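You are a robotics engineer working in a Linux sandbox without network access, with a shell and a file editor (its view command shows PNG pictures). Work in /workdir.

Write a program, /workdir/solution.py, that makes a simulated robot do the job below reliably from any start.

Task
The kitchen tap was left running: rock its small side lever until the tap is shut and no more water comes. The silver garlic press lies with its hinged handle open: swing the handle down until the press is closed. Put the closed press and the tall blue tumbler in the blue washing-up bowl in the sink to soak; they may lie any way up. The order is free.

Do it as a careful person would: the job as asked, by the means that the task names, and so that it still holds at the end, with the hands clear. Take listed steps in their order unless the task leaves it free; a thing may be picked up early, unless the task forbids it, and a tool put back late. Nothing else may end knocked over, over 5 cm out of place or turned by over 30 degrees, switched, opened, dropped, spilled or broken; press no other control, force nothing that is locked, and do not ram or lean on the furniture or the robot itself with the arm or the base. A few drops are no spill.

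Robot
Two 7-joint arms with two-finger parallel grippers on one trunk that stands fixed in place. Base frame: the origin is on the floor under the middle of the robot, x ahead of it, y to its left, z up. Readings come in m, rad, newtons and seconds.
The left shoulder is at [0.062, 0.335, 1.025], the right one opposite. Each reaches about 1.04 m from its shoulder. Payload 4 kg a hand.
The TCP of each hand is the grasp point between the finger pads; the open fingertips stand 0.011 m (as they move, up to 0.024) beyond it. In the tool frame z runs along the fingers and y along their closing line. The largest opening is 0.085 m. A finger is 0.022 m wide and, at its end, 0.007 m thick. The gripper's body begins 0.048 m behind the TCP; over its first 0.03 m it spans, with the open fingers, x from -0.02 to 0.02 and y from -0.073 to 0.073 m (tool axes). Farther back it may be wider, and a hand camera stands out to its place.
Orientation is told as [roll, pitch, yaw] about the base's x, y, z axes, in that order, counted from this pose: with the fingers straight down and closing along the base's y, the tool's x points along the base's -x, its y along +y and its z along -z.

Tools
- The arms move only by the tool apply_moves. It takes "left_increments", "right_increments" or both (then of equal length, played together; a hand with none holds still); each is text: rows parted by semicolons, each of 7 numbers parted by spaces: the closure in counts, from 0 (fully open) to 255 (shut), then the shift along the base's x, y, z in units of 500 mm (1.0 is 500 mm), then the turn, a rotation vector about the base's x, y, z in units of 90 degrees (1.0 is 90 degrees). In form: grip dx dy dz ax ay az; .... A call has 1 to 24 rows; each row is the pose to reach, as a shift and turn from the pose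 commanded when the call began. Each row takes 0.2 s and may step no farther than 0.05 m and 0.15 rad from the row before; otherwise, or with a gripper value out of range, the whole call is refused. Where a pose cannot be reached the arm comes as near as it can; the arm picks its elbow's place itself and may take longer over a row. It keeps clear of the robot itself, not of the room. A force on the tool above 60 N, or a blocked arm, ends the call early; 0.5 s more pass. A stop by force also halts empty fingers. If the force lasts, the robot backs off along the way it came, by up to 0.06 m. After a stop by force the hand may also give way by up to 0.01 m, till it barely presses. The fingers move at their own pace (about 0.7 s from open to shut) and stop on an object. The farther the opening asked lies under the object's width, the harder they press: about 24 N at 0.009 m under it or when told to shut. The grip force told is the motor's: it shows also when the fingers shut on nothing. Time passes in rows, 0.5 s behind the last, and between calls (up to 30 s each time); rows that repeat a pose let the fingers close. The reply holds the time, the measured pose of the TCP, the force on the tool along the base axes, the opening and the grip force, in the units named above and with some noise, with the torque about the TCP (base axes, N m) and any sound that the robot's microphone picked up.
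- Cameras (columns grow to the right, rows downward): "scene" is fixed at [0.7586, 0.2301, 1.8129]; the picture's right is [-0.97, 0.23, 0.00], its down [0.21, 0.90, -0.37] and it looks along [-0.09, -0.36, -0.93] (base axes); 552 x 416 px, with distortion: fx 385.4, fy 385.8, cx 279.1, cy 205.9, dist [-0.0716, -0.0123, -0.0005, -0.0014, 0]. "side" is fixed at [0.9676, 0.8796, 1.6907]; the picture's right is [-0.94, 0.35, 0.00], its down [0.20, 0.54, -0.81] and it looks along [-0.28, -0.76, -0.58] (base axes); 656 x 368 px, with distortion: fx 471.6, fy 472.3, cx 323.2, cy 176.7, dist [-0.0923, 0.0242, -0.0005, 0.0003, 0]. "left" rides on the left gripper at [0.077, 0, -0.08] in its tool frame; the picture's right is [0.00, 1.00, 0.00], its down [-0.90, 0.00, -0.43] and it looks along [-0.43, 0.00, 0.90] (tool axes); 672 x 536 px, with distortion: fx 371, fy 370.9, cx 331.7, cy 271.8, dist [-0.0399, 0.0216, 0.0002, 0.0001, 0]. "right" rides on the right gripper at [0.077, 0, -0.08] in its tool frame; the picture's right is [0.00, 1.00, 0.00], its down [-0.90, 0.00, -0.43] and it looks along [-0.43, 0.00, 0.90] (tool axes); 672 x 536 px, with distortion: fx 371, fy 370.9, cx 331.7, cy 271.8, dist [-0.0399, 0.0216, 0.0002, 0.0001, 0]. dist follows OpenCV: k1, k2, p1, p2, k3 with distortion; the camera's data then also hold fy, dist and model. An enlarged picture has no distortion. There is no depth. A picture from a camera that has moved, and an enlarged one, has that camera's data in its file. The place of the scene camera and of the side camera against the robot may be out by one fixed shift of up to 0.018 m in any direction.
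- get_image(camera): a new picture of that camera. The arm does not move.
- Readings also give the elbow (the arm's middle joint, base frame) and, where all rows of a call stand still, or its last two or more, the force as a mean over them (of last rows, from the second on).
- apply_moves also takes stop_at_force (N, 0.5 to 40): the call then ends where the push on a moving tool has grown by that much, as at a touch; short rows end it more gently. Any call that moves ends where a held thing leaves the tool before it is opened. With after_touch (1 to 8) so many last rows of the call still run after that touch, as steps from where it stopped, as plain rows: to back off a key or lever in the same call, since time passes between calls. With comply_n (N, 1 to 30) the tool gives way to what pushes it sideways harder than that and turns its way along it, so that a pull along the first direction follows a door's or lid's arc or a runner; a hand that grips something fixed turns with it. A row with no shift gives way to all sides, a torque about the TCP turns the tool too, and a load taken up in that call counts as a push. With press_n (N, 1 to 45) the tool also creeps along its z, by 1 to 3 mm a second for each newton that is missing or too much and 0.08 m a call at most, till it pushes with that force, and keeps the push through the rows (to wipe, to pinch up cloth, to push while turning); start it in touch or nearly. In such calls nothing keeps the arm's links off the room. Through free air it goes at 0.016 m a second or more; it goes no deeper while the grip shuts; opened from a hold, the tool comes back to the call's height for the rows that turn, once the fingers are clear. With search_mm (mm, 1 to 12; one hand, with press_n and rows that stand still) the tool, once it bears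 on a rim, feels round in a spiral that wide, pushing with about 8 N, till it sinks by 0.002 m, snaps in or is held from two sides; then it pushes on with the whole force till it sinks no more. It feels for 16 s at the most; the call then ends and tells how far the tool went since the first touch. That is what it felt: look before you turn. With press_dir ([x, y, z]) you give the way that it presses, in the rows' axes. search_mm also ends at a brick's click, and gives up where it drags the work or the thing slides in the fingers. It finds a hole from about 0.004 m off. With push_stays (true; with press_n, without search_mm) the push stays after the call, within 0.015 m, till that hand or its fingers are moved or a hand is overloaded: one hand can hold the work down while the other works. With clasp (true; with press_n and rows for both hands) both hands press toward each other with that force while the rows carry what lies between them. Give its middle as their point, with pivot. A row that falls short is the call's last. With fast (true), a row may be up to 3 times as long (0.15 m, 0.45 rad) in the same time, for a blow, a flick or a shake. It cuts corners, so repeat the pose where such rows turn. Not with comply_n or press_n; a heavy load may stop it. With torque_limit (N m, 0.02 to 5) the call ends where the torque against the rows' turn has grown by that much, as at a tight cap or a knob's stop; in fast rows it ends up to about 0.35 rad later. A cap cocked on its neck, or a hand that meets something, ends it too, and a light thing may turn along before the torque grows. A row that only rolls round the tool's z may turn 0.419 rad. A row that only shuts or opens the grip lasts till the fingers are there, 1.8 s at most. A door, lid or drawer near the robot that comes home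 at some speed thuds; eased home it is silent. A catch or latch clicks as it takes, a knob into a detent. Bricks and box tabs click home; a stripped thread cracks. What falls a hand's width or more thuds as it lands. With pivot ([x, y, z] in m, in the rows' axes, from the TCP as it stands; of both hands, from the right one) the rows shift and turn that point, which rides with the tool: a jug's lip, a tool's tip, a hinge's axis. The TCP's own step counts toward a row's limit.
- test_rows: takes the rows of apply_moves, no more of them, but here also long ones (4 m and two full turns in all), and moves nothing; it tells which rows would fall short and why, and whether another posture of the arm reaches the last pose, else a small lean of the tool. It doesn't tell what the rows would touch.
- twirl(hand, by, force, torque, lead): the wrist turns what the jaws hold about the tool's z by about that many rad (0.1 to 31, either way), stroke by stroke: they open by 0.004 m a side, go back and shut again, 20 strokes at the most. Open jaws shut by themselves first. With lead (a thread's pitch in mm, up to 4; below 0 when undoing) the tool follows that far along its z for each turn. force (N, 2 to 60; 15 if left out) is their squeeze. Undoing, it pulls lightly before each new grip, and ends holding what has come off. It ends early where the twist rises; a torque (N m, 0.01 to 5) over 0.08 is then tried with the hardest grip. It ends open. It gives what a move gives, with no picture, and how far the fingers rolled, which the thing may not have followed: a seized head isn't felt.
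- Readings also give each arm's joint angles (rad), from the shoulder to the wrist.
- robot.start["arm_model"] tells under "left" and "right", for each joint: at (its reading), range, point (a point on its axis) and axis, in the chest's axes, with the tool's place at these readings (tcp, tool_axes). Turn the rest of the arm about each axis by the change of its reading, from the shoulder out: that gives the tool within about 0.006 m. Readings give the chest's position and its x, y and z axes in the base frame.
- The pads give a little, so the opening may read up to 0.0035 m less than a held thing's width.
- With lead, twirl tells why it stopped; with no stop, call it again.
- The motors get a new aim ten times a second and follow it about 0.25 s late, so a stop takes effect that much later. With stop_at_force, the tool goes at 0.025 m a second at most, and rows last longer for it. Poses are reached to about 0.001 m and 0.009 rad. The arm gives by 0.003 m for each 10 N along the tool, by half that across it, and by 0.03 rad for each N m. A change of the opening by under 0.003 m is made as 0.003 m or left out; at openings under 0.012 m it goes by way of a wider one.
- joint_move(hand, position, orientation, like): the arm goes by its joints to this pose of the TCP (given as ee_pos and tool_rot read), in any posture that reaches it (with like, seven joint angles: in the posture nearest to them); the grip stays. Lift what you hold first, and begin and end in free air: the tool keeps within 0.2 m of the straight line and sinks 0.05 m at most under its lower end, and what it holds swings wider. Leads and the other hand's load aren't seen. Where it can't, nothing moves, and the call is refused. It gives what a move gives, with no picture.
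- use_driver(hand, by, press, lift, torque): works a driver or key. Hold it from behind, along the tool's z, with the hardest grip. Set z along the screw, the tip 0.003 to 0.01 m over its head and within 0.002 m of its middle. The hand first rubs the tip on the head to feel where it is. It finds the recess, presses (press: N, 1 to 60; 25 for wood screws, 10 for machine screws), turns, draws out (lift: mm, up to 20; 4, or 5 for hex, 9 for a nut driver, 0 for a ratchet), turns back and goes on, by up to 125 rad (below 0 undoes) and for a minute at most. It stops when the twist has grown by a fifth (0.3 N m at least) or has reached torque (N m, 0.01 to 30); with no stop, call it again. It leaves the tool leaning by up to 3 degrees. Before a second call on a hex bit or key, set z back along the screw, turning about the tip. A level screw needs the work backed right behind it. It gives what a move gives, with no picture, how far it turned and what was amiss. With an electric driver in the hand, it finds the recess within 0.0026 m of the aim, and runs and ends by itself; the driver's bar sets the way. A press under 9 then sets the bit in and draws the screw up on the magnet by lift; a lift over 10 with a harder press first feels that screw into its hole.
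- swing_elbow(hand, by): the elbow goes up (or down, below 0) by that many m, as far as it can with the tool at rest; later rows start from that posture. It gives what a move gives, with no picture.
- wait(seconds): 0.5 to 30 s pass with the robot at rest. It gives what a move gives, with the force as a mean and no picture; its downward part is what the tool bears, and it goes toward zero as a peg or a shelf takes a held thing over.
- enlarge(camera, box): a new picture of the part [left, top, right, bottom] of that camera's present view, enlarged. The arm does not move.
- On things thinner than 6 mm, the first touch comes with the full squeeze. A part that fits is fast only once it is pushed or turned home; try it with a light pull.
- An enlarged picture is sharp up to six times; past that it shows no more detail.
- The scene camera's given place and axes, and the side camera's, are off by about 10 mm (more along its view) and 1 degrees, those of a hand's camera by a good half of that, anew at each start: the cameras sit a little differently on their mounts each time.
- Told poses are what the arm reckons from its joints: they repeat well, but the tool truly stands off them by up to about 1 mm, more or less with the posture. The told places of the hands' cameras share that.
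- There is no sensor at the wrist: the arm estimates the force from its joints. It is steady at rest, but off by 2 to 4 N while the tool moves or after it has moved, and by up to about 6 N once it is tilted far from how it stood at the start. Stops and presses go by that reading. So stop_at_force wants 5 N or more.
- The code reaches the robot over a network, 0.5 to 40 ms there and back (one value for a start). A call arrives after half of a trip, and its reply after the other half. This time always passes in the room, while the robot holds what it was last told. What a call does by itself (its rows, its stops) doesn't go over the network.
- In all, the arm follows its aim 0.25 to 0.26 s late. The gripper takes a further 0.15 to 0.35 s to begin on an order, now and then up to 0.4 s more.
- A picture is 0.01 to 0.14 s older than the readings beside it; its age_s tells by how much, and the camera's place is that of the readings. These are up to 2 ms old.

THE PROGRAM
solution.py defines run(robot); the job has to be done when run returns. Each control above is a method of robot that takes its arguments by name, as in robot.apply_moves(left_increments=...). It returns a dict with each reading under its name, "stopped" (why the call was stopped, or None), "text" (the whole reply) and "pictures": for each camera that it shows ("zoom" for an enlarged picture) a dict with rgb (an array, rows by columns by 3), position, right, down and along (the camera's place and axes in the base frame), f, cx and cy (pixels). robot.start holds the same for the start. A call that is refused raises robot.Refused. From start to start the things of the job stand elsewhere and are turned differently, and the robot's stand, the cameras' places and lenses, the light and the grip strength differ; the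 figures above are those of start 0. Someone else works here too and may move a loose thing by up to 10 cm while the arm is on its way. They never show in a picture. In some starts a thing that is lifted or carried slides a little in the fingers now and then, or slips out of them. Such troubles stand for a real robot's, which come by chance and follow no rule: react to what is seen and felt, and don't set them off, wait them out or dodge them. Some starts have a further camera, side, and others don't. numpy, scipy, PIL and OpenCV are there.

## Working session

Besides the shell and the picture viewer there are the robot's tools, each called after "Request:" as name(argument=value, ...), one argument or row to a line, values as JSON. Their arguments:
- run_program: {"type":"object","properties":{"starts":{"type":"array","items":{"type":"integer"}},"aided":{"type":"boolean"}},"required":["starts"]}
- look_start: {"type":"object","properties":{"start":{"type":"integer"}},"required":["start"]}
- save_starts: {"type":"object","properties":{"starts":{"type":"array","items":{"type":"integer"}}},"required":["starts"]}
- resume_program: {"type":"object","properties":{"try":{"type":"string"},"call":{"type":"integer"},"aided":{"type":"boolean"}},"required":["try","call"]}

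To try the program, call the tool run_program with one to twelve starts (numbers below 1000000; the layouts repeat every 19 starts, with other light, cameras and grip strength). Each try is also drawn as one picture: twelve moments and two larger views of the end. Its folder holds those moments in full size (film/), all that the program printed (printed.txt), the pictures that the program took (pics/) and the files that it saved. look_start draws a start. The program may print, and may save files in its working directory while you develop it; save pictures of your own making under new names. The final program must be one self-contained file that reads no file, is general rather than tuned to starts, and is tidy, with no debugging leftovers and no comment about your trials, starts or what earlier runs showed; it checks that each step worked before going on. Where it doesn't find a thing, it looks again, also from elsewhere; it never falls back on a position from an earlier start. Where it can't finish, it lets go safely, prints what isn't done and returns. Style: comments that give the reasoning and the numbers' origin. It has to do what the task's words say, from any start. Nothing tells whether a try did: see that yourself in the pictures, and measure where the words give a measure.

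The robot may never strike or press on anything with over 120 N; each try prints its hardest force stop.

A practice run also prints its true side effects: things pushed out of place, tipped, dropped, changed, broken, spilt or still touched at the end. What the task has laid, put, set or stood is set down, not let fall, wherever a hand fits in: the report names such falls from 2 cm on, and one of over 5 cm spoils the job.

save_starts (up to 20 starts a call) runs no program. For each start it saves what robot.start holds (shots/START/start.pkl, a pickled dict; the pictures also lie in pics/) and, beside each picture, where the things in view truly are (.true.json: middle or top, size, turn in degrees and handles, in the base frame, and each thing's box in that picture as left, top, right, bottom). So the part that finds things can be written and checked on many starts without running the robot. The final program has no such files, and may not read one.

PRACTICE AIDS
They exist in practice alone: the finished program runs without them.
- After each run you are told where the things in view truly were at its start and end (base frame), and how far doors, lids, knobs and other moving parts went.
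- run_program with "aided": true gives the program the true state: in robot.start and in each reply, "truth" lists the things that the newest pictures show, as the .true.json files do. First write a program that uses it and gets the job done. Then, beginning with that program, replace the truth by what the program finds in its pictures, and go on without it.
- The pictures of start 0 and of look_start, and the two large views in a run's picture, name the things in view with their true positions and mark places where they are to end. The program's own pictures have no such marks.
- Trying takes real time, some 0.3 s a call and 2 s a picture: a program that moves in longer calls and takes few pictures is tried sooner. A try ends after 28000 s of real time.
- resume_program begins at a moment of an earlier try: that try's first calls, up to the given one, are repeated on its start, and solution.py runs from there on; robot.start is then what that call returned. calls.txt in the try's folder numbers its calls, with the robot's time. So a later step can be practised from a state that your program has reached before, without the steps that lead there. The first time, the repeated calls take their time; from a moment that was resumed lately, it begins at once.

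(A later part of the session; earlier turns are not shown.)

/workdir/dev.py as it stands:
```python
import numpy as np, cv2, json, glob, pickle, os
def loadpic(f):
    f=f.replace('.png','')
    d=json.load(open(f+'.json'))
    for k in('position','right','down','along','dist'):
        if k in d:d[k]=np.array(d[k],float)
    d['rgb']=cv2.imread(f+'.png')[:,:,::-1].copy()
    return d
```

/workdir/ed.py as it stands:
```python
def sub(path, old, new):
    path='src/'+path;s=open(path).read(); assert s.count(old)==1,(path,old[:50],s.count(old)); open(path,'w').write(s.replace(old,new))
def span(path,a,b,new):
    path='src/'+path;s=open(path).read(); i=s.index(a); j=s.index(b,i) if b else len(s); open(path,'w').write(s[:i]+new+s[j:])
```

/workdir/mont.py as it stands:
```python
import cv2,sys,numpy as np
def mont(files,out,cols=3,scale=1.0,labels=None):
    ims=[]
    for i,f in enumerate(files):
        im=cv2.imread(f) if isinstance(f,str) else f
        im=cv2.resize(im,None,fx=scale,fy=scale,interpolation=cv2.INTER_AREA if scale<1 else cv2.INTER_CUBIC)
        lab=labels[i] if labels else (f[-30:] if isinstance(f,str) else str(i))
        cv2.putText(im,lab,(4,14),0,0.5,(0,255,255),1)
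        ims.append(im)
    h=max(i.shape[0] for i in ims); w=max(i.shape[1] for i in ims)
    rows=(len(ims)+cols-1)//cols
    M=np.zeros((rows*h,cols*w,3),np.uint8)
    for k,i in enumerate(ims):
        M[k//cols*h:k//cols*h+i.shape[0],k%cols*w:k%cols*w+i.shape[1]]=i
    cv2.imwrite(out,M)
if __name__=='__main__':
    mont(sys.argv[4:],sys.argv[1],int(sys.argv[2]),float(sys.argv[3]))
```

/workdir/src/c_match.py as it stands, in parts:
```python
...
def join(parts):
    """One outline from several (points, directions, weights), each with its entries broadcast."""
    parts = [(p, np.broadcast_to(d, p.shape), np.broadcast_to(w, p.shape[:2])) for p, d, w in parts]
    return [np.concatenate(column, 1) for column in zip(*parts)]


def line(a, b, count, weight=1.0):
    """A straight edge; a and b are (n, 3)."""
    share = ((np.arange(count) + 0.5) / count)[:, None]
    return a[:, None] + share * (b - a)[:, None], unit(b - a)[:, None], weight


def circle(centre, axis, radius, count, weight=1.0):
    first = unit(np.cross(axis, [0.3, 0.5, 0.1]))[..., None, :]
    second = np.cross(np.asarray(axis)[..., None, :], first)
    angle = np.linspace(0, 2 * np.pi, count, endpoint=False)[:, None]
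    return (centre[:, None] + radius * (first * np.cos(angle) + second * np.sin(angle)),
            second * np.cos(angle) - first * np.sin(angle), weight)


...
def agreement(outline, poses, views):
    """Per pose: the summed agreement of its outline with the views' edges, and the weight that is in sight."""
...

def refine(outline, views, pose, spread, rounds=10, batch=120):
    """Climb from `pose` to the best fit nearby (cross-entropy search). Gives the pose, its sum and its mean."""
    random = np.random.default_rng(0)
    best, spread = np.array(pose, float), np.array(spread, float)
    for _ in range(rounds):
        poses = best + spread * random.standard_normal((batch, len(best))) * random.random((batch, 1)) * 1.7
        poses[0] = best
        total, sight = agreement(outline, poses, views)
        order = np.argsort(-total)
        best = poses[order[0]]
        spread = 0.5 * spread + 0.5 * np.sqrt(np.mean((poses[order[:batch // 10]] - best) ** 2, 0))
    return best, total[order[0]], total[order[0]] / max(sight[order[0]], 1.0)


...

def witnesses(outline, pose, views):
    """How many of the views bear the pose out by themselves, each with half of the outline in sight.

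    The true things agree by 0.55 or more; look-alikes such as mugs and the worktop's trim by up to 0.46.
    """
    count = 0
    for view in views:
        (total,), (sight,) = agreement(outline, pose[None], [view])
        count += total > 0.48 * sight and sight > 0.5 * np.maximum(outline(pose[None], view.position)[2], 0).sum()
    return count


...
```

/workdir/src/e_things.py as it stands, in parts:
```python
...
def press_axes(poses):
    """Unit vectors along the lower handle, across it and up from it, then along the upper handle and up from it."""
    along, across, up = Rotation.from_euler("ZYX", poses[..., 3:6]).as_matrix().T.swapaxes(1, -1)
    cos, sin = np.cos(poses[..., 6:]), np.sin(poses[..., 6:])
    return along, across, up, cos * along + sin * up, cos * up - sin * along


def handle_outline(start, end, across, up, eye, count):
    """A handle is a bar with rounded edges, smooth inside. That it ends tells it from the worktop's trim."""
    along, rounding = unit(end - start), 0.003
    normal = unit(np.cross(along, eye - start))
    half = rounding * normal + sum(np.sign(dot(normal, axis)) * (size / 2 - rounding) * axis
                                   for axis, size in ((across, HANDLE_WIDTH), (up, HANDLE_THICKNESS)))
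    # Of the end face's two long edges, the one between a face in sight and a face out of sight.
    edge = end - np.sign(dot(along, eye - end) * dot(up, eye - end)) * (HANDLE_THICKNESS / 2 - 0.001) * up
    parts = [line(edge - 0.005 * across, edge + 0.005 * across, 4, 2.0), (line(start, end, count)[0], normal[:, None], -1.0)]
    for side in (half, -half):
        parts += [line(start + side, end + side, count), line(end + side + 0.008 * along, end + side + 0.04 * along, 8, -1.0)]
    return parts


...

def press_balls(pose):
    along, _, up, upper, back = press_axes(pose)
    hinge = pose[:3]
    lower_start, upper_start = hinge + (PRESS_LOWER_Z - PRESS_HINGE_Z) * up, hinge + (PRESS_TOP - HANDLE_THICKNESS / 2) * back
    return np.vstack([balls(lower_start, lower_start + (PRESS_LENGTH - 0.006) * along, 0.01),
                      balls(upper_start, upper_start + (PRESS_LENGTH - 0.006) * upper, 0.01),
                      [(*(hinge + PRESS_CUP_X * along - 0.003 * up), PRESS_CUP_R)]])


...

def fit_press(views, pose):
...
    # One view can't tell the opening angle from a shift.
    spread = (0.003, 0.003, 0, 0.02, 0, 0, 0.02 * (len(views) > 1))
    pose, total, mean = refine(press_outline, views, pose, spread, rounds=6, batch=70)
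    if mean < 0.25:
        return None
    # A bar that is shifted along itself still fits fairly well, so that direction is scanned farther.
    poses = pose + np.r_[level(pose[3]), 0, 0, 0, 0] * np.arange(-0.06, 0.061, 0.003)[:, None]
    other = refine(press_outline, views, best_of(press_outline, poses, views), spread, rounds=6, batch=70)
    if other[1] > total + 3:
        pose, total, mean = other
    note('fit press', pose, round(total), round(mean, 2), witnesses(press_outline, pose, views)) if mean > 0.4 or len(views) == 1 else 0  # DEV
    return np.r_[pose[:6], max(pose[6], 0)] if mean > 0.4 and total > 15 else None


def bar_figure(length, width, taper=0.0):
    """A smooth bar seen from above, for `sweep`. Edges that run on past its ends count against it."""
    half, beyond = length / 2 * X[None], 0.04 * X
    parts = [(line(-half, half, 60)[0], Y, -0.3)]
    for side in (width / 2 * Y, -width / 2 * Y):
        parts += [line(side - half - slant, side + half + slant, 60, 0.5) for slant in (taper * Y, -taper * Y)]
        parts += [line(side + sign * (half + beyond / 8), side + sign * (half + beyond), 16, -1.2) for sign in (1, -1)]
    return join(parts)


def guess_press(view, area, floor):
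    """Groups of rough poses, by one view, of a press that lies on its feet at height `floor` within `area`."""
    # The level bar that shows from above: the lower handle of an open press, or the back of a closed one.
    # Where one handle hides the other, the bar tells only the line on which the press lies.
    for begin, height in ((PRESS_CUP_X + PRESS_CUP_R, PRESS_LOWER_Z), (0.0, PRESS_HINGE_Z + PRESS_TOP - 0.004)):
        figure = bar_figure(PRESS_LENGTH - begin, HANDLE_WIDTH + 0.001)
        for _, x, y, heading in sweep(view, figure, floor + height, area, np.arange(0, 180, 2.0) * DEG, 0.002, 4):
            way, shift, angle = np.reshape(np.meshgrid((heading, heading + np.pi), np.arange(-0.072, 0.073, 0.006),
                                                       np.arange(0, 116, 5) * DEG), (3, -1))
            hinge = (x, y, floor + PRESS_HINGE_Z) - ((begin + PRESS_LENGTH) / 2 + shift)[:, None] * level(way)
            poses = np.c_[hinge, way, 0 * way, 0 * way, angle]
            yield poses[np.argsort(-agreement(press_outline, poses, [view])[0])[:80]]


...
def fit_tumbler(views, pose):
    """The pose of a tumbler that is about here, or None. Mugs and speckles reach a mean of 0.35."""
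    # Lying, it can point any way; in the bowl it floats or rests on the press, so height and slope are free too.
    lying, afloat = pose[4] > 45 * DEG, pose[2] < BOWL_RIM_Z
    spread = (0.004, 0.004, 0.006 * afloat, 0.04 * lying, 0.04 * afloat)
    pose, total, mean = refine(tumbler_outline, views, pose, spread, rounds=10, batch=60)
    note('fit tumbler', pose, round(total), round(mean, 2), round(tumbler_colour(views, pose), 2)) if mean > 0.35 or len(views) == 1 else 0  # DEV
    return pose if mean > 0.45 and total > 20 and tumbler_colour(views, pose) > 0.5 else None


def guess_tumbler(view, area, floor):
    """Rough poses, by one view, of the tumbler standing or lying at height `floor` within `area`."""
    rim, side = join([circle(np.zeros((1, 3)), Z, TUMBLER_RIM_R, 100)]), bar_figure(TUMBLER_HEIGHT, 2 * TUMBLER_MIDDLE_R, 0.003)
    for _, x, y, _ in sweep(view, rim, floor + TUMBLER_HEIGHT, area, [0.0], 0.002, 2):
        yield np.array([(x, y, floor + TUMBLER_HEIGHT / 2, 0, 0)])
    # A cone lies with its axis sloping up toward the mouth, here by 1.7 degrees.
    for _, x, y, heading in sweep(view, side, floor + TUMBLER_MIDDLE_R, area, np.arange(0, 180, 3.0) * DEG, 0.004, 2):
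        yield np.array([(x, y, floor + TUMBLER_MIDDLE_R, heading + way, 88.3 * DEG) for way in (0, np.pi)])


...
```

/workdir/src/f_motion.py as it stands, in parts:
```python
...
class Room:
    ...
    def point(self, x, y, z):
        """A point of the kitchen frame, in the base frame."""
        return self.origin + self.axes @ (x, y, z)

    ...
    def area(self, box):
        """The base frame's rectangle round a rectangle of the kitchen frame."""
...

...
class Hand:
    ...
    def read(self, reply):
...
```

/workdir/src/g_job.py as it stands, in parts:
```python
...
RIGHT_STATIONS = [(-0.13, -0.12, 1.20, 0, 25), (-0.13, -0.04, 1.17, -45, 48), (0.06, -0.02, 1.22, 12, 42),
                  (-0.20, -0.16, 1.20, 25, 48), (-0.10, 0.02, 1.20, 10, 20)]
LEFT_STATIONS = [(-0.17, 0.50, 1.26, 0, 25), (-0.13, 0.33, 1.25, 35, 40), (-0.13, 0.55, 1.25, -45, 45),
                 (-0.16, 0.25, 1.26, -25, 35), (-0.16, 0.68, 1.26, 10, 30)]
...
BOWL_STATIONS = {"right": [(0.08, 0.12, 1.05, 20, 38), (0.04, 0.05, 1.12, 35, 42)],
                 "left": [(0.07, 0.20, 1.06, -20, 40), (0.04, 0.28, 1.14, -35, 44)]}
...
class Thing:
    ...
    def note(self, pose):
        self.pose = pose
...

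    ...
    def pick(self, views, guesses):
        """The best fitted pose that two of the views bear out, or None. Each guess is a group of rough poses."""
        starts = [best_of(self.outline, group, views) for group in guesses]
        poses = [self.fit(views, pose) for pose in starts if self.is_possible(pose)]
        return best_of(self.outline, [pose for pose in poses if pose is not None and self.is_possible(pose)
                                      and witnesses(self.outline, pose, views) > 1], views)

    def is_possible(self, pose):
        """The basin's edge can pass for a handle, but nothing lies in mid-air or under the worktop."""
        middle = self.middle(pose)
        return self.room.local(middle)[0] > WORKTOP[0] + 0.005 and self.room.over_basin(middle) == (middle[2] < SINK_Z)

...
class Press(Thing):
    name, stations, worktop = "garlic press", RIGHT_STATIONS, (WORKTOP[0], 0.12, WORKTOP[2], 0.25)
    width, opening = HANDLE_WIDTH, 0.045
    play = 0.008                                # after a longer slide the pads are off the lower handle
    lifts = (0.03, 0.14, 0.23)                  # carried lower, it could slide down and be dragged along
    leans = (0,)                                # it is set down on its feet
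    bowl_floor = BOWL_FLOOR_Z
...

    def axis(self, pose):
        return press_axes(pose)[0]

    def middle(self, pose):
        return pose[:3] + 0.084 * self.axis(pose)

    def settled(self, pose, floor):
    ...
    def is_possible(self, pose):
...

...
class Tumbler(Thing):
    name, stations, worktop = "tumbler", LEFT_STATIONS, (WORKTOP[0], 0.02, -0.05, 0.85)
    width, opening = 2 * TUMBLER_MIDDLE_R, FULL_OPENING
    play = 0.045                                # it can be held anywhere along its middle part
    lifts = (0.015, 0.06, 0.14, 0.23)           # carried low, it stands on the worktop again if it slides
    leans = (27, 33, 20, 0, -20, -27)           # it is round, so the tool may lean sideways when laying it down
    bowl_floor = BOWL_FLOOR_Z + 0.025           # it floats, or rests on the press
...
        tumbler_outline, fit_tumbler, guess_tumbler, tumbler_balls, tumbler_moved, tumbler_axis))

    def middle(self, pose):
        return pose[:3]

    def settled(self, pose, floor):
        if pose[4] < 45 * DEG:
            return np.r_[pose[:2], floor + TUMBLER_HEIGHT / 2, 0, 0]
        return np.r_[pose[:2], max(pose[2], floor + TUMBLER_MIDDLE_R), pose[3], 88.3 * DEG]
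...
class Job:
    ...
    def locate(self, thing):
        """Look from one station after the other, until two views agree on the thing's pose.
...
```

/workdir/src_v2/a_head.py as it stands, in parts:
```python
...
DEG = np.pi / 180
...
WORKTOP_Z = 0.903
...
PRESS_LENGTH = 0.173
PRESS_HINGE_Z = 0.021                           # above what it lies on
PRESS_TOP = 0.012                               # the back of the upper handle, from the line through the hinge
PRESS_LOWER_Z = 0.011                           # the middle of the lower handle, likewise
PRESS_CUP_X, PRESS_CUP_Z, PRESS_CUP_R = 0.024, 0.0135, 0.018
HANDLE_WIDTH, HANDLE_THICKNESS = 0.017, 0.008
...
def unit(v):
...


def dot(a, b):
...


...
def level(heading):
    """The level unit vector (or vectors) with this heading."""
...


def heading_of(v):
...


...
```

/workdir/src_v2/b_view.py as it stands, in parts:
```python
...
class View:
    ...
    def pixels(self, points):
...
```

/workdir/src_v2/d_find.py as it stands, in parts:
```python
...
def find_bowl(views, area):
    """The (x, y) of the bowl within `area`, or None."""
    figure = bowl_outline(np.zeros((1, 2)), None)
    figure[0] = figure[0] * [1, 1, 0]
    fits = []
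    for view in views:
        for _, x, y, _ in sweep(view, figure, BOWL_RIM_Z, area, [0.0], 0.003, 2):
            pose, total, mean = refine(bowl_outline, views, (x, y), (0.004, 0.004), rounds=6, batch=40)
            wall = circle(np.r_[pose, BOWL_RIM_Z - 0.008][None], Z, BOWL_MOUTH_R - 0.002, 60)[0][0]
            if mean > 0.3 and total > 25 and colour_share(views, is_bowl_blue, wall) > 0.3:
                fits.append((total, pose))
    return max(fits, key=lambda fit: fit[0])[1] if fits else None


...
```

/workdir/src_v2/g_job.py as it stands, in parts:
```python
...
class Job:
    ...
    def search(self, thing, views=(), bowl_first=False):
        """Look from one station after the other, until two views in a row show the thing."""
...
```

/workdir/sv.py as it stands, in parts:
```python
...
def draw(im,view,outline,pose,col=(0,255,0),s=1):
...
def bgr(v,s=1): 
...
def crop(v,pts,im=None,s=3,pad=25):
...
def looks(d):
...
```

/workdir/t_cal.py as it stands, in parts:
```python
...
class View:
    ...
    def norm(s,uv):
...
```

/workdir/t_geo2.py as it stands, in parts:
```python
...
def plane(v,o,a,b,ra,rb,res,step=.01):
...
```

```bash
cd /workdir; cat > sm.sh <<'EOF'
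#!/bin/sh
# summary of runs: sm.sh dirs...
for d in "$@"; do echo "== $d $(cat $d/printed.txt | tail -3 | cut -c1-200)"; awk '/^   t /{t=$2} /FOUND|set down|FAIL|refus|SLID|sound|heard|ABORT|LOST/{printf "%s %s; ", t, $0} /STOP/{s=$0; sub(/.*STOP/,"",s); if (s ~ /force on the tool changed/) s="F"; printf "%s %s z%s STOP %s; ", t, substr($3,1,1), "", s}' $d/log.txt | sed -E 's/garlic //g; s/ +/ /g; s/ 0\. 0\. / /g; s/(\.[0-9]{3})[0-9]/\1/g; s/FOUND //g; s/ zs? ?STOP/ STOP/g'; echo; done
EOF
./sm.sh runs/018_start13 runs/018_start14 runs/018_start2
```

```text
== runs/018_start13 Not done: closing the garlic press and putting it in the bowl, because the attempts are used up.
56.3 tumbler [0.510 0.446 1.003 ]; 75.0 r STOP F; 90.9 press [ 0.560 -0.253 0.924 5.028 0.546]; 117.1 r STOP F; 133.7 press [ 0.614 -0.416 0.924 1.895 0.669]; 170.8 press [ 0.559 -0.254 0.924 5.040 0. ]; 203.0 press [ 0.565 -0.350 0.924 1.892 0.166 ]; 233.0 press [ 0.564 -0.347 0.924 1.884 0.261]; 262.1 press [ 0.564 -0.347 0.924 1.886 0.264]; 291.3 press [ 0.564 -0.347 0.924 1.884 0.261]; 320.7 press [ 0.564 -0.347 0.924 1.881 0.250]; 349.6 press [ 0.565 -0.347 0.924 1.886 0.249]; 370.9 tumbler [0.510 0.448 1.003 ]; 406.9 SLID 0.014; 408.5 SLID 0.012; 434.4 SLID 0.013; 437.5 SLID 0.009; 443.5 SLID 0.008; 452.0 SLID 0.009; 459.8 SLID 0.009; 465.2 SLID 0.062; 484.4 tumbler [0.777 0.074 0.791 1.134 1.590]; 
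== runs/018_start14 Not done: closing the garlic press and putting it in the bowl, because the attempts are used up.
56.3 tumbler [0.542 0.456 1.003 ]; 75.5 r STOP F; 107.5 press [ 0.528 -0.195 0.924 5.292 1.044]; 133.0 r STOP F; 144.4 press [ 0.621 -0.337 0.924 2.145 0.172]; 175.1 press [ 0.620 -0.337 0.924 2.144 0.185]; 201.0 r STOP F; 216.6 press [ 0.620 -0.338 0.924 2.144 0.184]; 242.4 r STOP F; 258.2 press [ 0.620 -0.338 0.924 2.140 0.187 ]; 283.8 r STOP F; 299.4 press [ 0.620 -0.337 0.924 2.144 0.185]; 325.6 r STOP F; 341.2 press [ 0.620 -0.337 0.924 2.146 0.179]; 367.2 r STOP F; 383.0 press [ 0.620 -0.337 0.924 2.147 0.169]; 409.6 r STOP F; 425.2 press [ 0.620 -0.337 0.924 2.139 0.230]; 440.6 tumbler [0.543 0.456 1.003 ]; 527.9 set down [ 0.000 -0.000 -0.015 ]; 541.6 tumbler [0.784 0.064 0.771 1.477 1.579]; 
== runs/018_start2 Not done: closing the garlic press and putting it in the bowl, because the garlic press was not found.
57.2 tumbler [0.524 0.312 1.003 ]; 76.6 r STOP F; 92.8 press [ 0.531 -0.520 0.924 0.853 1.038]; 118.0 r STOP F; 131.0 press [ 0.531 -0.519 0.924 0.845 0. ]; 161.9 SLID 0.089; 178.9 press [ 0.588 -0.416 0.924 1.745 0.054]; 202.7 press [ 0.598 -0.504 0.924 1.788 0.026]; 228.6 SLID 0.030; 244.2 press [ 0.638 -0.304 0.924 2.628 0. ]; 291.5 r STOP F; 291.5 set down [-0.001 -0.000 0.000]; 414.9 tumbler [0.524 0.312 1.003 ]; 501.7 l STOP F; 501.7 set down [-0.002 0.000 0.007]; 514.2 tumbler [ 0.790 -0.033 0.805 1.365 1.550]; 
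```

```bash
cd /workdir && cat > ds.py <<'EOF'
# episodes of locate() with truth, from aided logs
from sv import *
import re
def tpose(T):
    t=T['garlic press'];yaw=np.radians(t['yaw']);u=np.array([np.sin(yaw),-np.cos(yaw),0]);c=np.array(t['centre'])
    return np.r_[(c-.084*u)[:2],c[2]+.008,heading_of(u),0,0,np.radians(T['garlic press handle']['now']) if 'garlic press handle' in T else np.nan]
def episodes(d,name='press'):
    V,room=looks(d);L=open(d+'/log.txt').read().split('\n');out=[];ids=[]
    T={}
    for v in V: T=dict(T,**v.truth);v.T=T
    for l in L:
        if l.startswith('LOOK'): ids.append(int(l.split()[1]))
        if l.startswith('bowl ['): room.bowl=np.array(l[6:-1].split(),float)
        if l.startswith('FOUND') and name in l:
            vs=[]
            for i in ids[::-1]:
                if V[i].tcp[2]<1.04 or len(vs)>=4 or not any(np.linalg.norm(room.point(*s[:3])-V[i].tcp)<.005 for s in (RIGHT_STATIONS+BOWL_STATIONS['right'] if name=='press' else LEFT_STATIONS+BOWL_STATIONS['left'])): break
                vs.insert(0,i)
            out.append((vs,np.array(re.search(r'\[(.*)\]',l).group(1).split(),float)))
        if l.startswith('FOUND'): ids=[]
    return V,room,out
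EOF
cat > t19.py <<'EOF'
from ds import *
ims=[]
for d,k in (('runs/018_start14',1),('runs/018_start13',0),('runs/018_start13',1)):
    V,room,E=episodes(d);ids,found=E[k];vs=[V[i] for i in ids];tp=tpose(vs[-1].T)
    tp,tot,mean=refine(press_outline,vs,tp,(.002,.002,0,.02,0,0,0));print(d,ids,tp,found)
    for v in vs[:2]:
        print([np.round(np.ravel(agreement(press_outline,p[None],[v]))) for p in (tp,found)])
        pts=press_balls(tp)[:,:3]
        ims.append(crop(v,pts,bgr(v,3),3));ims.append(crop(v,pts,draw(bgr(v,3),v,press_outline,found,s=3),3))
ims=[cv2.copyMakeBorder(i,0,max(0,560-i.shape[0]),0,max(0,620-i.shape[1]),0)[:560,:620] for i in ims]
mont(ims,'view/s.png',4,.7,[str(i) for i in range(len(ims))])
EOF
python t19.py
```

```text
runs/018_start14 [17, 18] [ 0.5284 -0.195   0.924  -0.9948  0.      0.      0.    ] [ 0.621  -0.3378  0.924   2.145   0.      0.      0.1721]
[array([72., 92.]), array([75., 99.])]
[array([48., 54.]), array([53., 70.])]
runs/018_start13 [10, 11] [ 0.5608 -0.2573  0.924  -1.251   0.      0.      1.0455] [ 0.5602 -0.2534  0.924   5.0288  0.      0.      0.5462]
[array([56., 99.]), array([45., 91.])]
[array([ 80., 112.]), array([ 71., 107.])]
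runs/018_start13 [15, 16] [ 0.5593 -0.2547  0.924  -1.242   0.      0.      0.    ] [ 0.6147 -0.4167  0.924   1.8954  0.      0.      0.6695]
[array([79., 91.]), array([ 67., 128.])]
[array([72., 92.]), array([ 73., 138.])]
```

View /workdir/view/s.png

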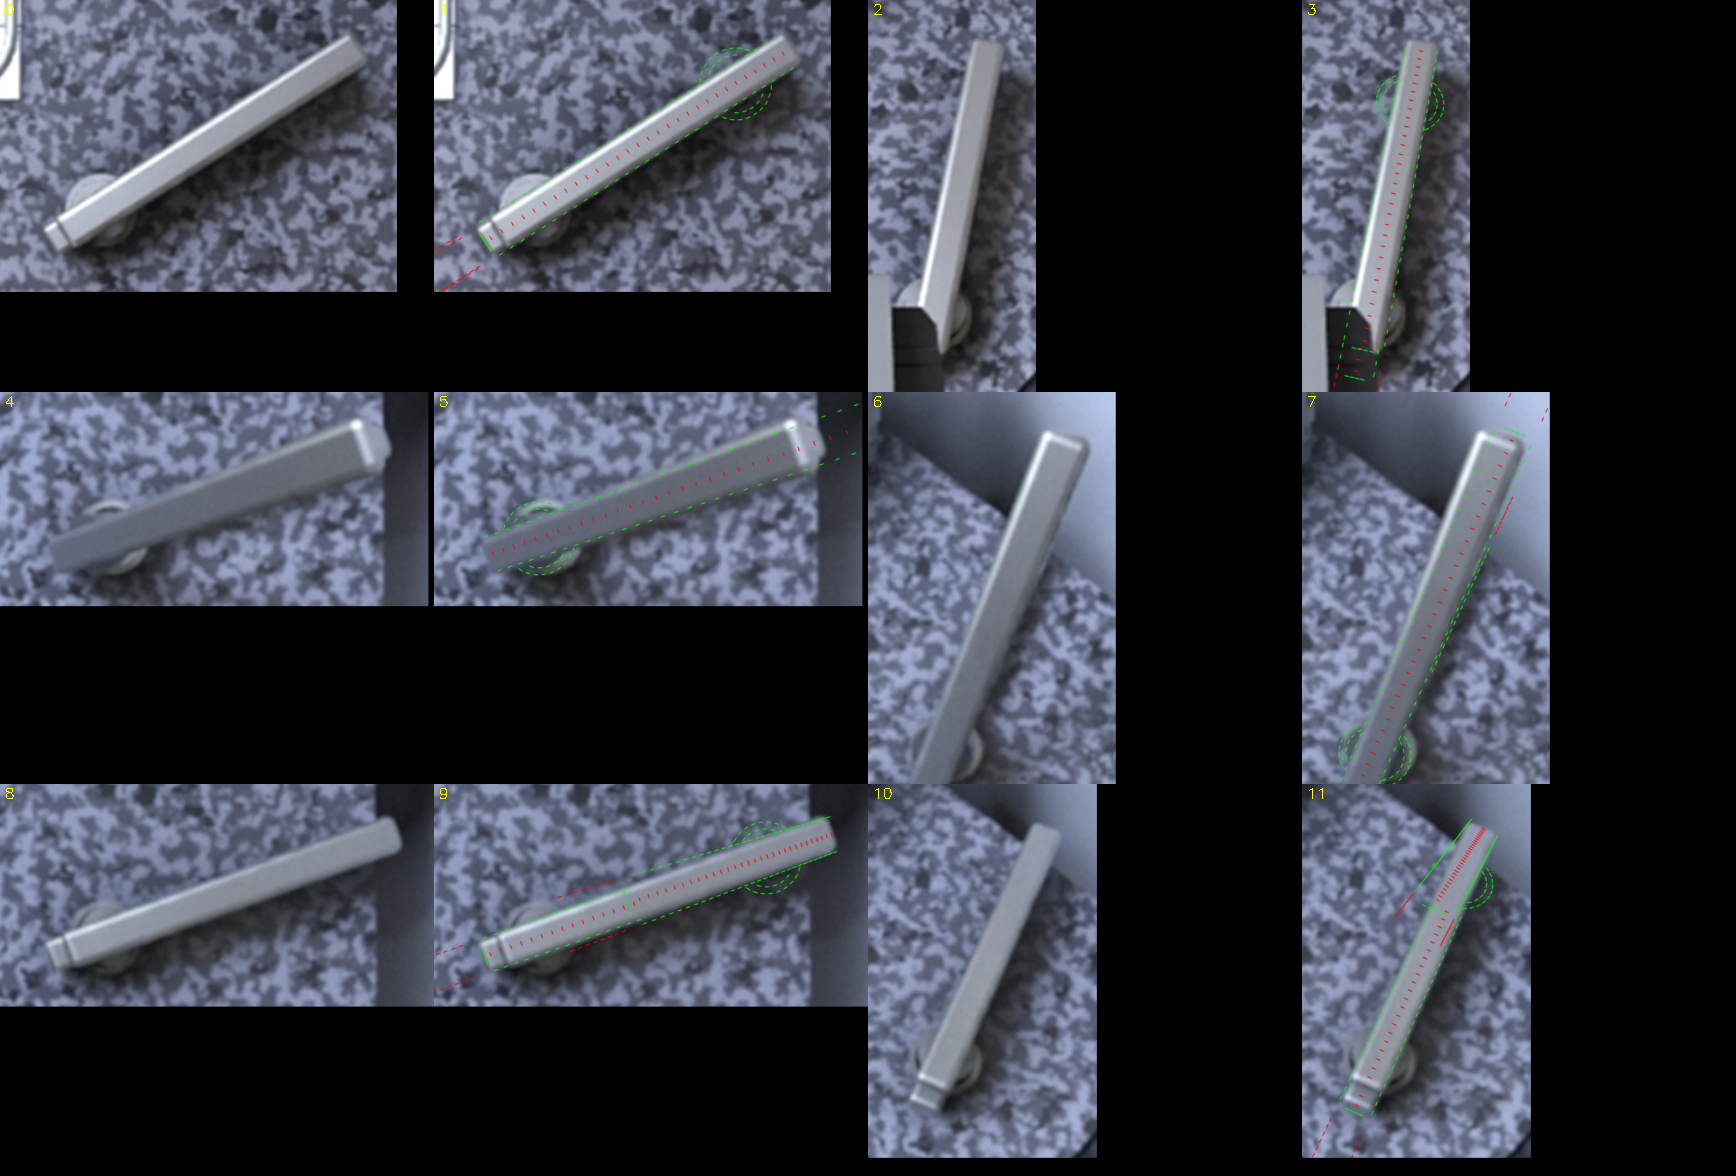

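```bash
cd /workdir && cat > t20.py <<'EOF'
from ds import *
C=[]
for d in sorted(glob.glob('runs/018_*'))+['runs/017_start3','runs/017_start9','runs/017_start5']:
    V,room,E=episodes(d)
    for i,v in enumerate(V):
        if 'garlic press handle' not in v.T or 'garlic press' not in v.truth: continue
        p=tpose(v.T)
        if p[2]<.9: continue
        r=v.position-p[:3];off=abs(unit(r)@press_axes(p)[1]);px=v.pixels(p[:3])
        if 30<px[0]<640 and 30<px[1]<330 and np.linalg.norm(r)<.5: C.append((off/np.linalg.norm(r),p[6]>.5,d,i,v,p))
ims=[];lab=[]
for op in (0,1):
    seen=set()
    for c in sorted([c for c in C if c[1]==op],key=lambda c:-c[0]):
        if c[2] in seen or len(seen)>=4: continue
        seen.add(c[2]);v,p=c[4:];s=6
        p,_,_=refine(press_outline,[v],p,(.002,.002,0,.02,0,0,0))
        q=v.pixels(p[:3]+.02*level(p[3])).astype(int);im=draw(bgr(v,s),v,press_outline,p,s=s)
        im=cv2.copyMakeBorder(im,300,300,300,300,0)[q[1]*s+60:q[1]*s+540,q[0]*s+60:q[0]*s+540];ims.append(im);lab.append(c[2][5:]+' %d'%c[3])
mont(ims,'view/s.png',4,.9,lab)
EOF
python t20.py
```

```text
(no output)
```

View /workdir/view/s.png

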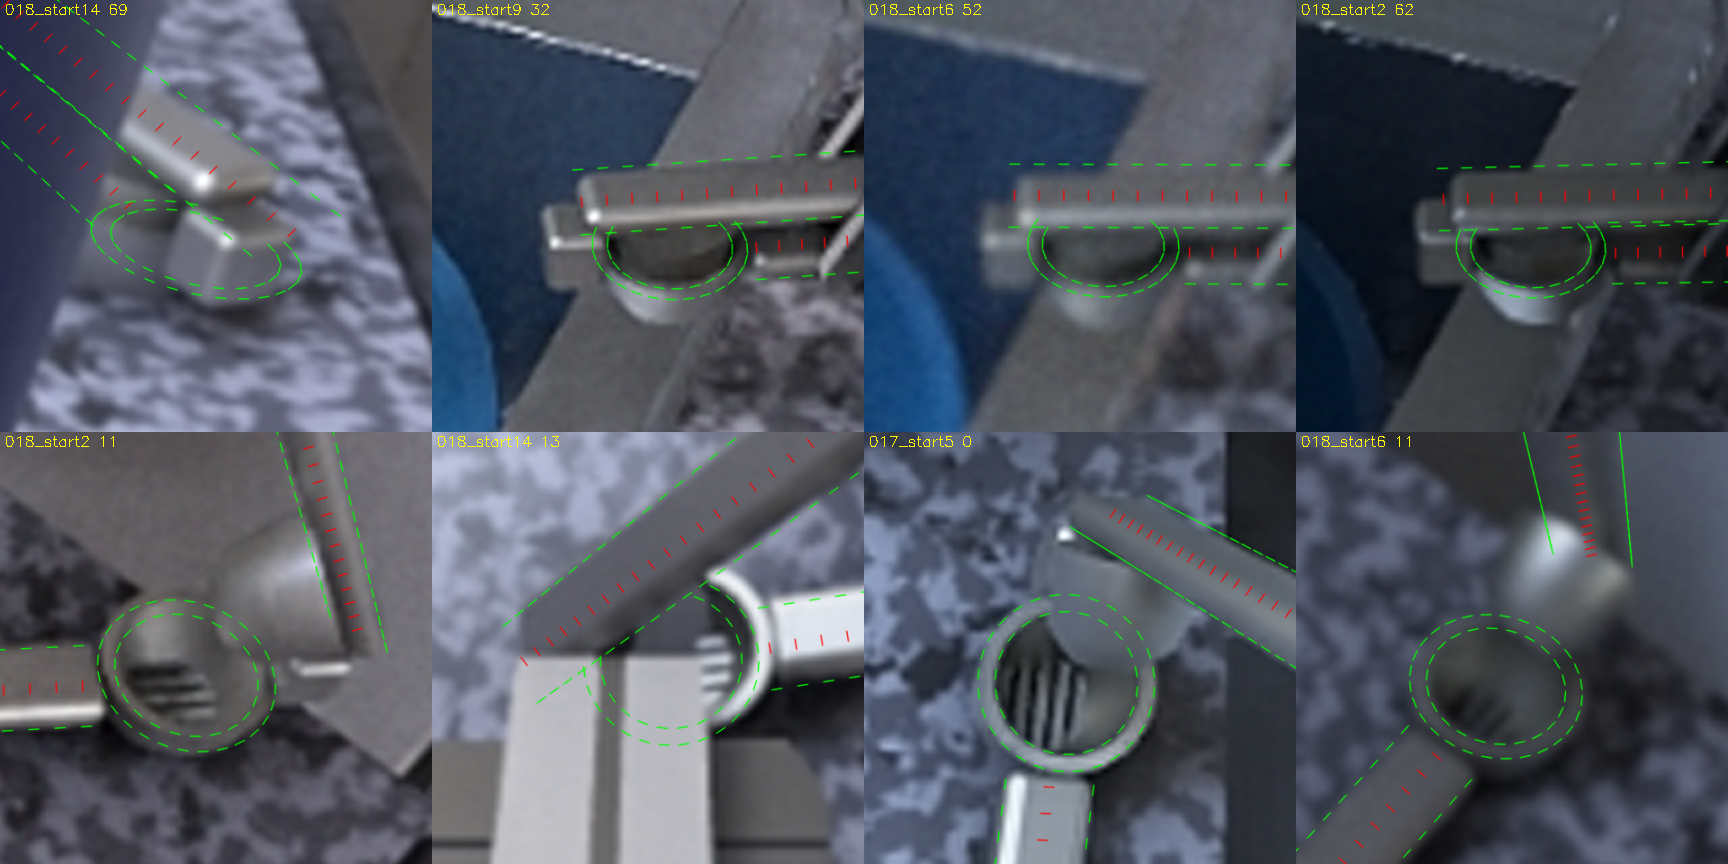

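```bash
cd /workdir && python - <<'EOF'
from ed import *
C='c_match.py'
span(C,'def refine(','def witnesses(','''def merit(total, sight):
    """What ranks poses. Edges that are due but missing count against one, or showing more outline would pay."""
    return total - 0.35 * sight


def refine(outline, views, pose, spread, rounds=10, batch=120):
    """Climb from `pose` to the best fit nearby (cross-entropy search). Gives the pose, its merit and its mean."""
    random = np.random.default_rng(0)
    best, spread = np.array(pose, float), np.array(spread, float)
    for _ in range(rounds):
        poses = best + spread * random.standard_normal((batch, len(best))) * random.random((batch, 1)) * 1.7
        poses[0] = best
        total, sight = agreement(outline, poses, views)
        order = np.argsort(-merit(total, sight))
        best = poses[order[0]]
        spread = 0.5 * spread + 0.5 * np.sqrt(np.mean((poses[order[:batch // 10]] - best) ** 2, 0))
    return best, merit(total, sight)[order[0]], total[order[0]] / max(sight[order[0]], 1.0)


def ranked(outline, poses, views):
    return poses[np.argsort(-merit(*agreement(outline, poses, views)))]


def best_of(outline, poses, views):
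    """Of the poses that aren't None, the one that agrees best; None if there is none."""
    poses = np.array([pose for pose in poses if pose is not None])
    return ranked(outline, poses, views)[0] if len(poses) else None


''')
E='e_things.py'
span(E,'def handle_outline(','def press_balls(','''def handle_outline(start, end, across, up, eye, count, free_ends):
    """A handle is a bar with rounded edges, smooth inside. That it ends tells it from the worktop's trim."""
    along, rounding = unit(end - start), 0.003
    normal = unit(np.cross(along, eye - start))
    half = rounding * normal + sum(np.sign(dot(normal, axis)) * (size / 2 - rounding) * axis
                                   for axis, size in ((across, HANDLE_WIDTH), (up, HANDLE_THICKNESS)))
    parts = [line(start + half, end + half, count), line(start - half, end - half, count),
             (line(start, end, count)[0], normal[:, None], -1.0)]
    for tip, outward in ((end, along), (start, -along))[:free_ends]:
        # Of the end face's two long edges, the one between a face in sight and a face out of sight.
        edge = tip - np.sign(dot(outward, eye - tip) * dot(up, eye - tip)) * (HANDLE_THICKNESS / 2 - 0.001) * up
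        parts.append(line(edge - 0.005 * across, edge + 0.005 * across, 4, 2.0))
        parts += [line(tip + side + 0.012 * outward, tip + side + 0.04 * outward, 6, -1.0) for side in (half, -half)]
    return parts


def press_outline(poses, eye):
    along, across, up, upper, back = press_axes(poses)
    hinge = poses[:, :3]
    lower_start = hinge + (PRESS_LOWER_Z - PRESS_HINGE_Z) * up
    upper_start = hinge + (PRESS_TOP - HANDLE_THICKNESS / 2) * back
    cup = hinge + PRESS_CUP_X * along + (PRESS_CUP_Z - PRESS_HINGE_Z) * up
    post = hinge + PRESS_POST * (up - along)
    points, directions, weights = join(
        handle_outline(lower_start + (PRESS_CUP_X + PRESS_CUP_R) * along, lower_start + PRESS_LENGTH * along, across, up, eye, 24, 1)
        + [circle(cup, up, PRESS_CUP_R, 28, 1.5), circle(cup, up, PRESS_CUP_R - 0.0035, 22, 0.5),
           line(post - 0.005 * across, post + 0.005 * across, 4, 1.5)])
    # What lies behind the upper handle counts neither way: see where each ray passes through its mid-plane.
    rays = points - eye
    through = eye - upper_start[:, None] + rays * dot(upper_start - eye, back)[:, None] / (dot(rays, back[:, None]) + 1e-9)
    hidden = ((np.abs(dot(through, across[:, None])) < HANDLE_WIDTH / 2 + 0.001) & (up[:, None, 2:] > 0.5)
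              & (np.abs(dot(through, upper[:, None]) - PRESS_LENGTH / 2) < PRESS_LENGTH / 2))
    return join([(points, directions, np.where(hidden[..., 0], 0, weights))]
                + handle_outline(upper_start + PRESS_POST * upper, upper_start + PRESS_LENGTH * upper, across, back, eye, 30, 2))


''')
sub('a_head.py','''PRESS_CUP_X, PRESS_CUP_Z''','''PRESS_POST = 0.004                              # the post round the hinge reaches this far up, ahead and behind
PRESS_CUP_X, PRESS_CUP_Z''')
span(E,'def fit_press(','def bar_figure(','''def fit_press(views, pose):
    """The pose of a press that is about here, or None. Its mean agreement is 0.55 to 0.9; speckles reach 0.2."""
    # One view can't tell the opening angle from a shift.
    spread = (0.003, 0.003, 0, 0.02, 0, 0, 0.02 * (len(views) > 1))
    pose, score, mean = refine(press_outline, views, pose, spread, rounds=6, batch=70)
    if mean < 0.25:
        return None
    # A bar that is shifted along itself still fits fairly well, so that direction is scanned farther.
    poses = pose + np.r_[level(pose[3]), 0, 0, 0, 0] * np.arange(-0.06, 0.061, 0.002)[:, None]
    other = refine(press_outline, views, best_of(press_outline, poses, views), spread, rounds=6, batch=70)
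    if other[1] > score + 3 * (len(views) == 1):
        pose, score, mean = other
    note('fit press', pose, round(score), round(mean, 2), witnesses(press_outline, pose, views)) if mean > 0.4 or len(views) == 1 else 0  # DEV
    return np.r_[pose[:6], max(pose[6], 0)] if mean > 0.4 and score > 3 else None


def presses_along(middle, heading, step, turn_step):
    """Per direction, the poses of a press on its feet on this line, with its middle near that point."""
    for way in (heading, heading + np.pi):
        shift, angle = np.reshape(np.meshgrid(np.arange(-0.09, 0.091, step), np.arange(0, 116 * DEG, turn_step)), (2, -1))
        yield np.c_[middle + (shift[:, None] - PRESS_LENGTH / 2) * level(way), way + 0 * angle, 0 * angle, 0 * angle, angle]


def press_variants(pose):
    """Groups of poses that can look like this one: from within its own plane, a press is just a bar."""
    return presses_along(pose[:3] + PRESS_LENGTH / 2 * level(pose[3]), pose[3], 0.003, 3 * DEG)


''')
span(E,'            way, shift, angle = np.reshape','# ----','''            poses = np.vstack([*presses_along(np.array([x, y, floor + PRESS_HINGE_Z]), heading, 0.007, 6 * DEG)])
            yield ranked(press_outline, poses, [view])[:80]


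''')
sub(E,'''    pose, total, mean = refine(tumbler_outline, views, pose, spread, rounds=10, batch=60)
    note('fit tumbler', pose, round(total),''','''    pose, score, mean = refine(tumbler_outline, views, pose, spread, rounds=10, batch=60)
    note('fit tumbler', pose, round(score),''')
sub(E,'mean > 0.45 and total > 20 and','mean > 0.45 and score > 5 and')
sub(E,'''def guess_tumbler(''','''def tumbler_variants(pose):
    """A lying tumbler looks much the same end for end."""
    return [np.r_[pose[:3], pose[3] + np.pi, pose[4]][None]] if pose[4] > 45 * DEG else []


def guess_tumbler(''')
sub('d_find.py','''pose, total, mean = refine(bowl_outline''','''pose, score, mean = refine(bowl_outline''')
sub('d_find.py','''if mean > 0.3 and total > 25 and''','''if mean > 0.4 and score > 8 and''')
sub('d_find.py','''fits.append((total, pose))''','''fits.append((score, pose))''')
G='g_job.py'
span(G,'        starts = [best_of(self','    def is_possible','''        def fitted(groups):
            starts = [best_of(self.outline, group, views) for group in groups]
            poses = [self.fit(views, pose) for pose in starts if self.is_possible(pose)]
            return [pose for pose in poses if pose is not None and self.is_possible(pose)]

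        pose = best_of(self.outline, fitted(guesses), views)
        if pose is not None:
            pose = best_of(self.outline, [pose] + fitted(self.variants(pose)), views)
        return pose if pose is not None and witnesses(self.outline, pose, views) > 1 else None

''')
sub(G,'''    outline, fit, guess, balls, moved = map(staticmethod, (press_outline, fit_press, guess_press, press_balls, press_moved))''','''    outline, fit, guess, variants, balls, moved = map(staticmethod, (
        press_outline, fit_press, guess_press, press_variants, press_balls, press_moved))''')
sub(G,'''    outline, fit, guess, balls, moved, axis = map(staticmethod, (
        tumbler_outline, fit_tumbler, guess_tumbler, ''','''    outline, fit, guess, variants, balls, moved, axis = map(staticmethod, (
        tumbler_outline, fit_tumbler, guess_tumbler, tumbler_variants, ''')
EOF
cat > t21.py <<'EOF'
from ds import *
class H: pass
for d in sys.argv[1:]:
    V,room,E=episodes(d);h=H();h.room=room;done=set()
    for ids,found in E:
        if len(ids)<2: continue
        vs=[V[i] for i in ids];tp=tpose(vs[-1].T)
        key=tuple(tp.round(3))
        if key in done: continue
        done.add(key)
        p=Press(h,h);p.pose=tp;t0=time.time();sink=tp[2]<.85
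        g=[x for v in vs for x in (p.guess(v,np.repeat(room.bowl,2)+[-.05,.05,-.05,.05],p.bowl_floor) if sink else p.guess(v,room.area(p.worktop),WORKTOP_Z))]
        r=p.pick(vs,g)
        if r is None: print(d[5:],ids,'NONE',tp);continue
        flip=[fit_press(vs,best_of(press_outline,x,vs)) for x in press_variants(r)][1]
        m=lambda q: 0 if q is None else merit(*agreement(press_outline,q[None],vs))[0]
        print(d[5:],ids,'sink'*int(sink),'err %.1f hd %.1f ang %.1f/%.1f'%(1000*np.linalg.norm(r[:2]-tp[:2]),((r[3]-tp[3])/DEG+180)%360-180,r[6]/DEG,tp[6]/DEG),[round(float(np.divide(*agreement(press_outline,r[None],[v]))[0]),2) for v in vs],'merit %.0f flip %.0f  %.0fs'%(m(r),m(flip),time.time()-t0),flush=True)
EOF
(python t21.py runs/018_start1[134] > a.txt 2>&1 & python t21.py runs/018_start[269] > b.txt 2>&1; wait); cat a.txt b.txt
```

```text
/workdir/t21.py:17: RuntimeWarning: invalid value encountered in divide
  print(d[5:],ids,'sink'*int(sink),'err %.1f hd %.1f ang %.1f/%.1f'%(1000*np.linalg.norm(r[:2]-tp[:2]),((r[3]-tp[3])/DEG+180)%360-180,r[6]/DEG,tp[6]/DEG),[round(float(np.divide(*agreement(press_outline,r[None],[v]))[0]),2) for v in vs],'merit %.0f flip %.0f  %.0fs'%(m(r),m(flip),time.time()-t0),flush=True)
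018_start11 [11, 12, 13, 14]  err 2.0 hd 0.8 ang 60.8/59.9 [0.68, nan, 0.53, 0.72] merit 99 flip 0  15s
018_start11 [18, 19]  err 1.1 hd 0.8 ang 0.0/-0.0 [0.84, 0.66] merit 89 flip 69  9s
018_start11 [22, 23]  err 0.4 hd -0.2 ang 0.0/-0.0 [0.81, 0.81] merit 119 flip 76  9s
018_start11 [32, 33]  err 0.4 hd -0.2 ang 0.0/-0.0 [0.79, 0.79] merit 115 flip 77  12s
018_start11 [46, 47]  err 0.6 hd 0.1 ang 0.0/-0.0 [0.74, 0.7] merit 72 flip 52  9s
018_start11 [66, 67] sink err 2.3 hd 1.4 ang 0.0/-0.0 [0.67, 0.57] merit 66 flip 30  7s
018_start13 [10, 11]  err 2.3 hd -1.7 ang 59.3/59.9 [0.62, 0.63] merit 66 flip 31  8s
018_start13 [15, 16]  err 1.7 hd -0.9 ang 0.0/-0.0 [0.8, 0.68] merit 90 flip 84  8s
018_start13 [25, 26]  err 0.1 hd -0.4 ang 6.0/-0.0 [0.76, 0.68] merit 86 flip 67  8s
018_start14 [10, 11, 12, 13]  err 0.5 hd -0.3 ang 60.2/59.9 [0.64, 0.56, nan, 0.72] merit 86 flip 0  18s
018_start14 [17, 18]  err 1.1 hd -0.1 ang 8.6/-0.0 [0.79, 0.81] merit 78 flip 61  8s
018_start2 [10, 11]  err 2.2 hd 1.0 ang 59.3/59.9 [0.68, 0.66] merit 119 flip 0  9s
018_start2 [15, 16]  err 1.2 hd 0.2 ang 0.0/-0.0 [0.79, 0.75] merit 115 flip 71  8s
018_start2 [29, 30]  err 2.1 hd 0.1 ang 3.8/-0.0 [0.78, 0.78] merit 120 flip 67  7s
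018_start2 [33, 34]  err 0.9 hd 0.5 ang 1.9/-0.0 [0.82, 0.88] merit 134 flip 79  9s
018_start2 [47, 48]  err 2.0 hd 0.6 ang 0.0/0.8 [0.86, 0.89] merit 126 flip 58  12s
018_start6 [10, 11]  err 0.3 hd 0.3 ang 60.1/59.9 [0.7, 0.52] merit 98 flip 0  9s
018_start6 [15, 16]  err 0.9 hd 0.2 ang 0.2/-0.0 [0.79, 0.73] merit 118 flip 74  9s
018_start6 [25, 26]  err 1.4 hd -0.3 ang 0.0/-0.0 [0.75, 0.78] merit 121 flip 83  9s
018_start6 [35, 36]  err 1.3 hd -0.4 ang 0.0/-0.0 [0.76, 0.69] merit 91 flip 56  8s
018_start6 [61, 62] NONE [ 0.8619 -0.0035  0.759  -2.7576  0.      0.     -0.    ]
018_start9 [10, 11]  err 0.5 hd 0.8 ang 60.2/59.9 [0.62, 0.6] merit 84 flip 32  7s
018_start9 [15, 16]  err 0.7 hd 0.7 ang 3.0/-0.0 [0.74, 0.76] merit 93 flip 68  7s
018_start9 [43, 44] NONE [ 0.8592  0.1004  0.759  -2.6529  0.      0.     -0.    ]
```

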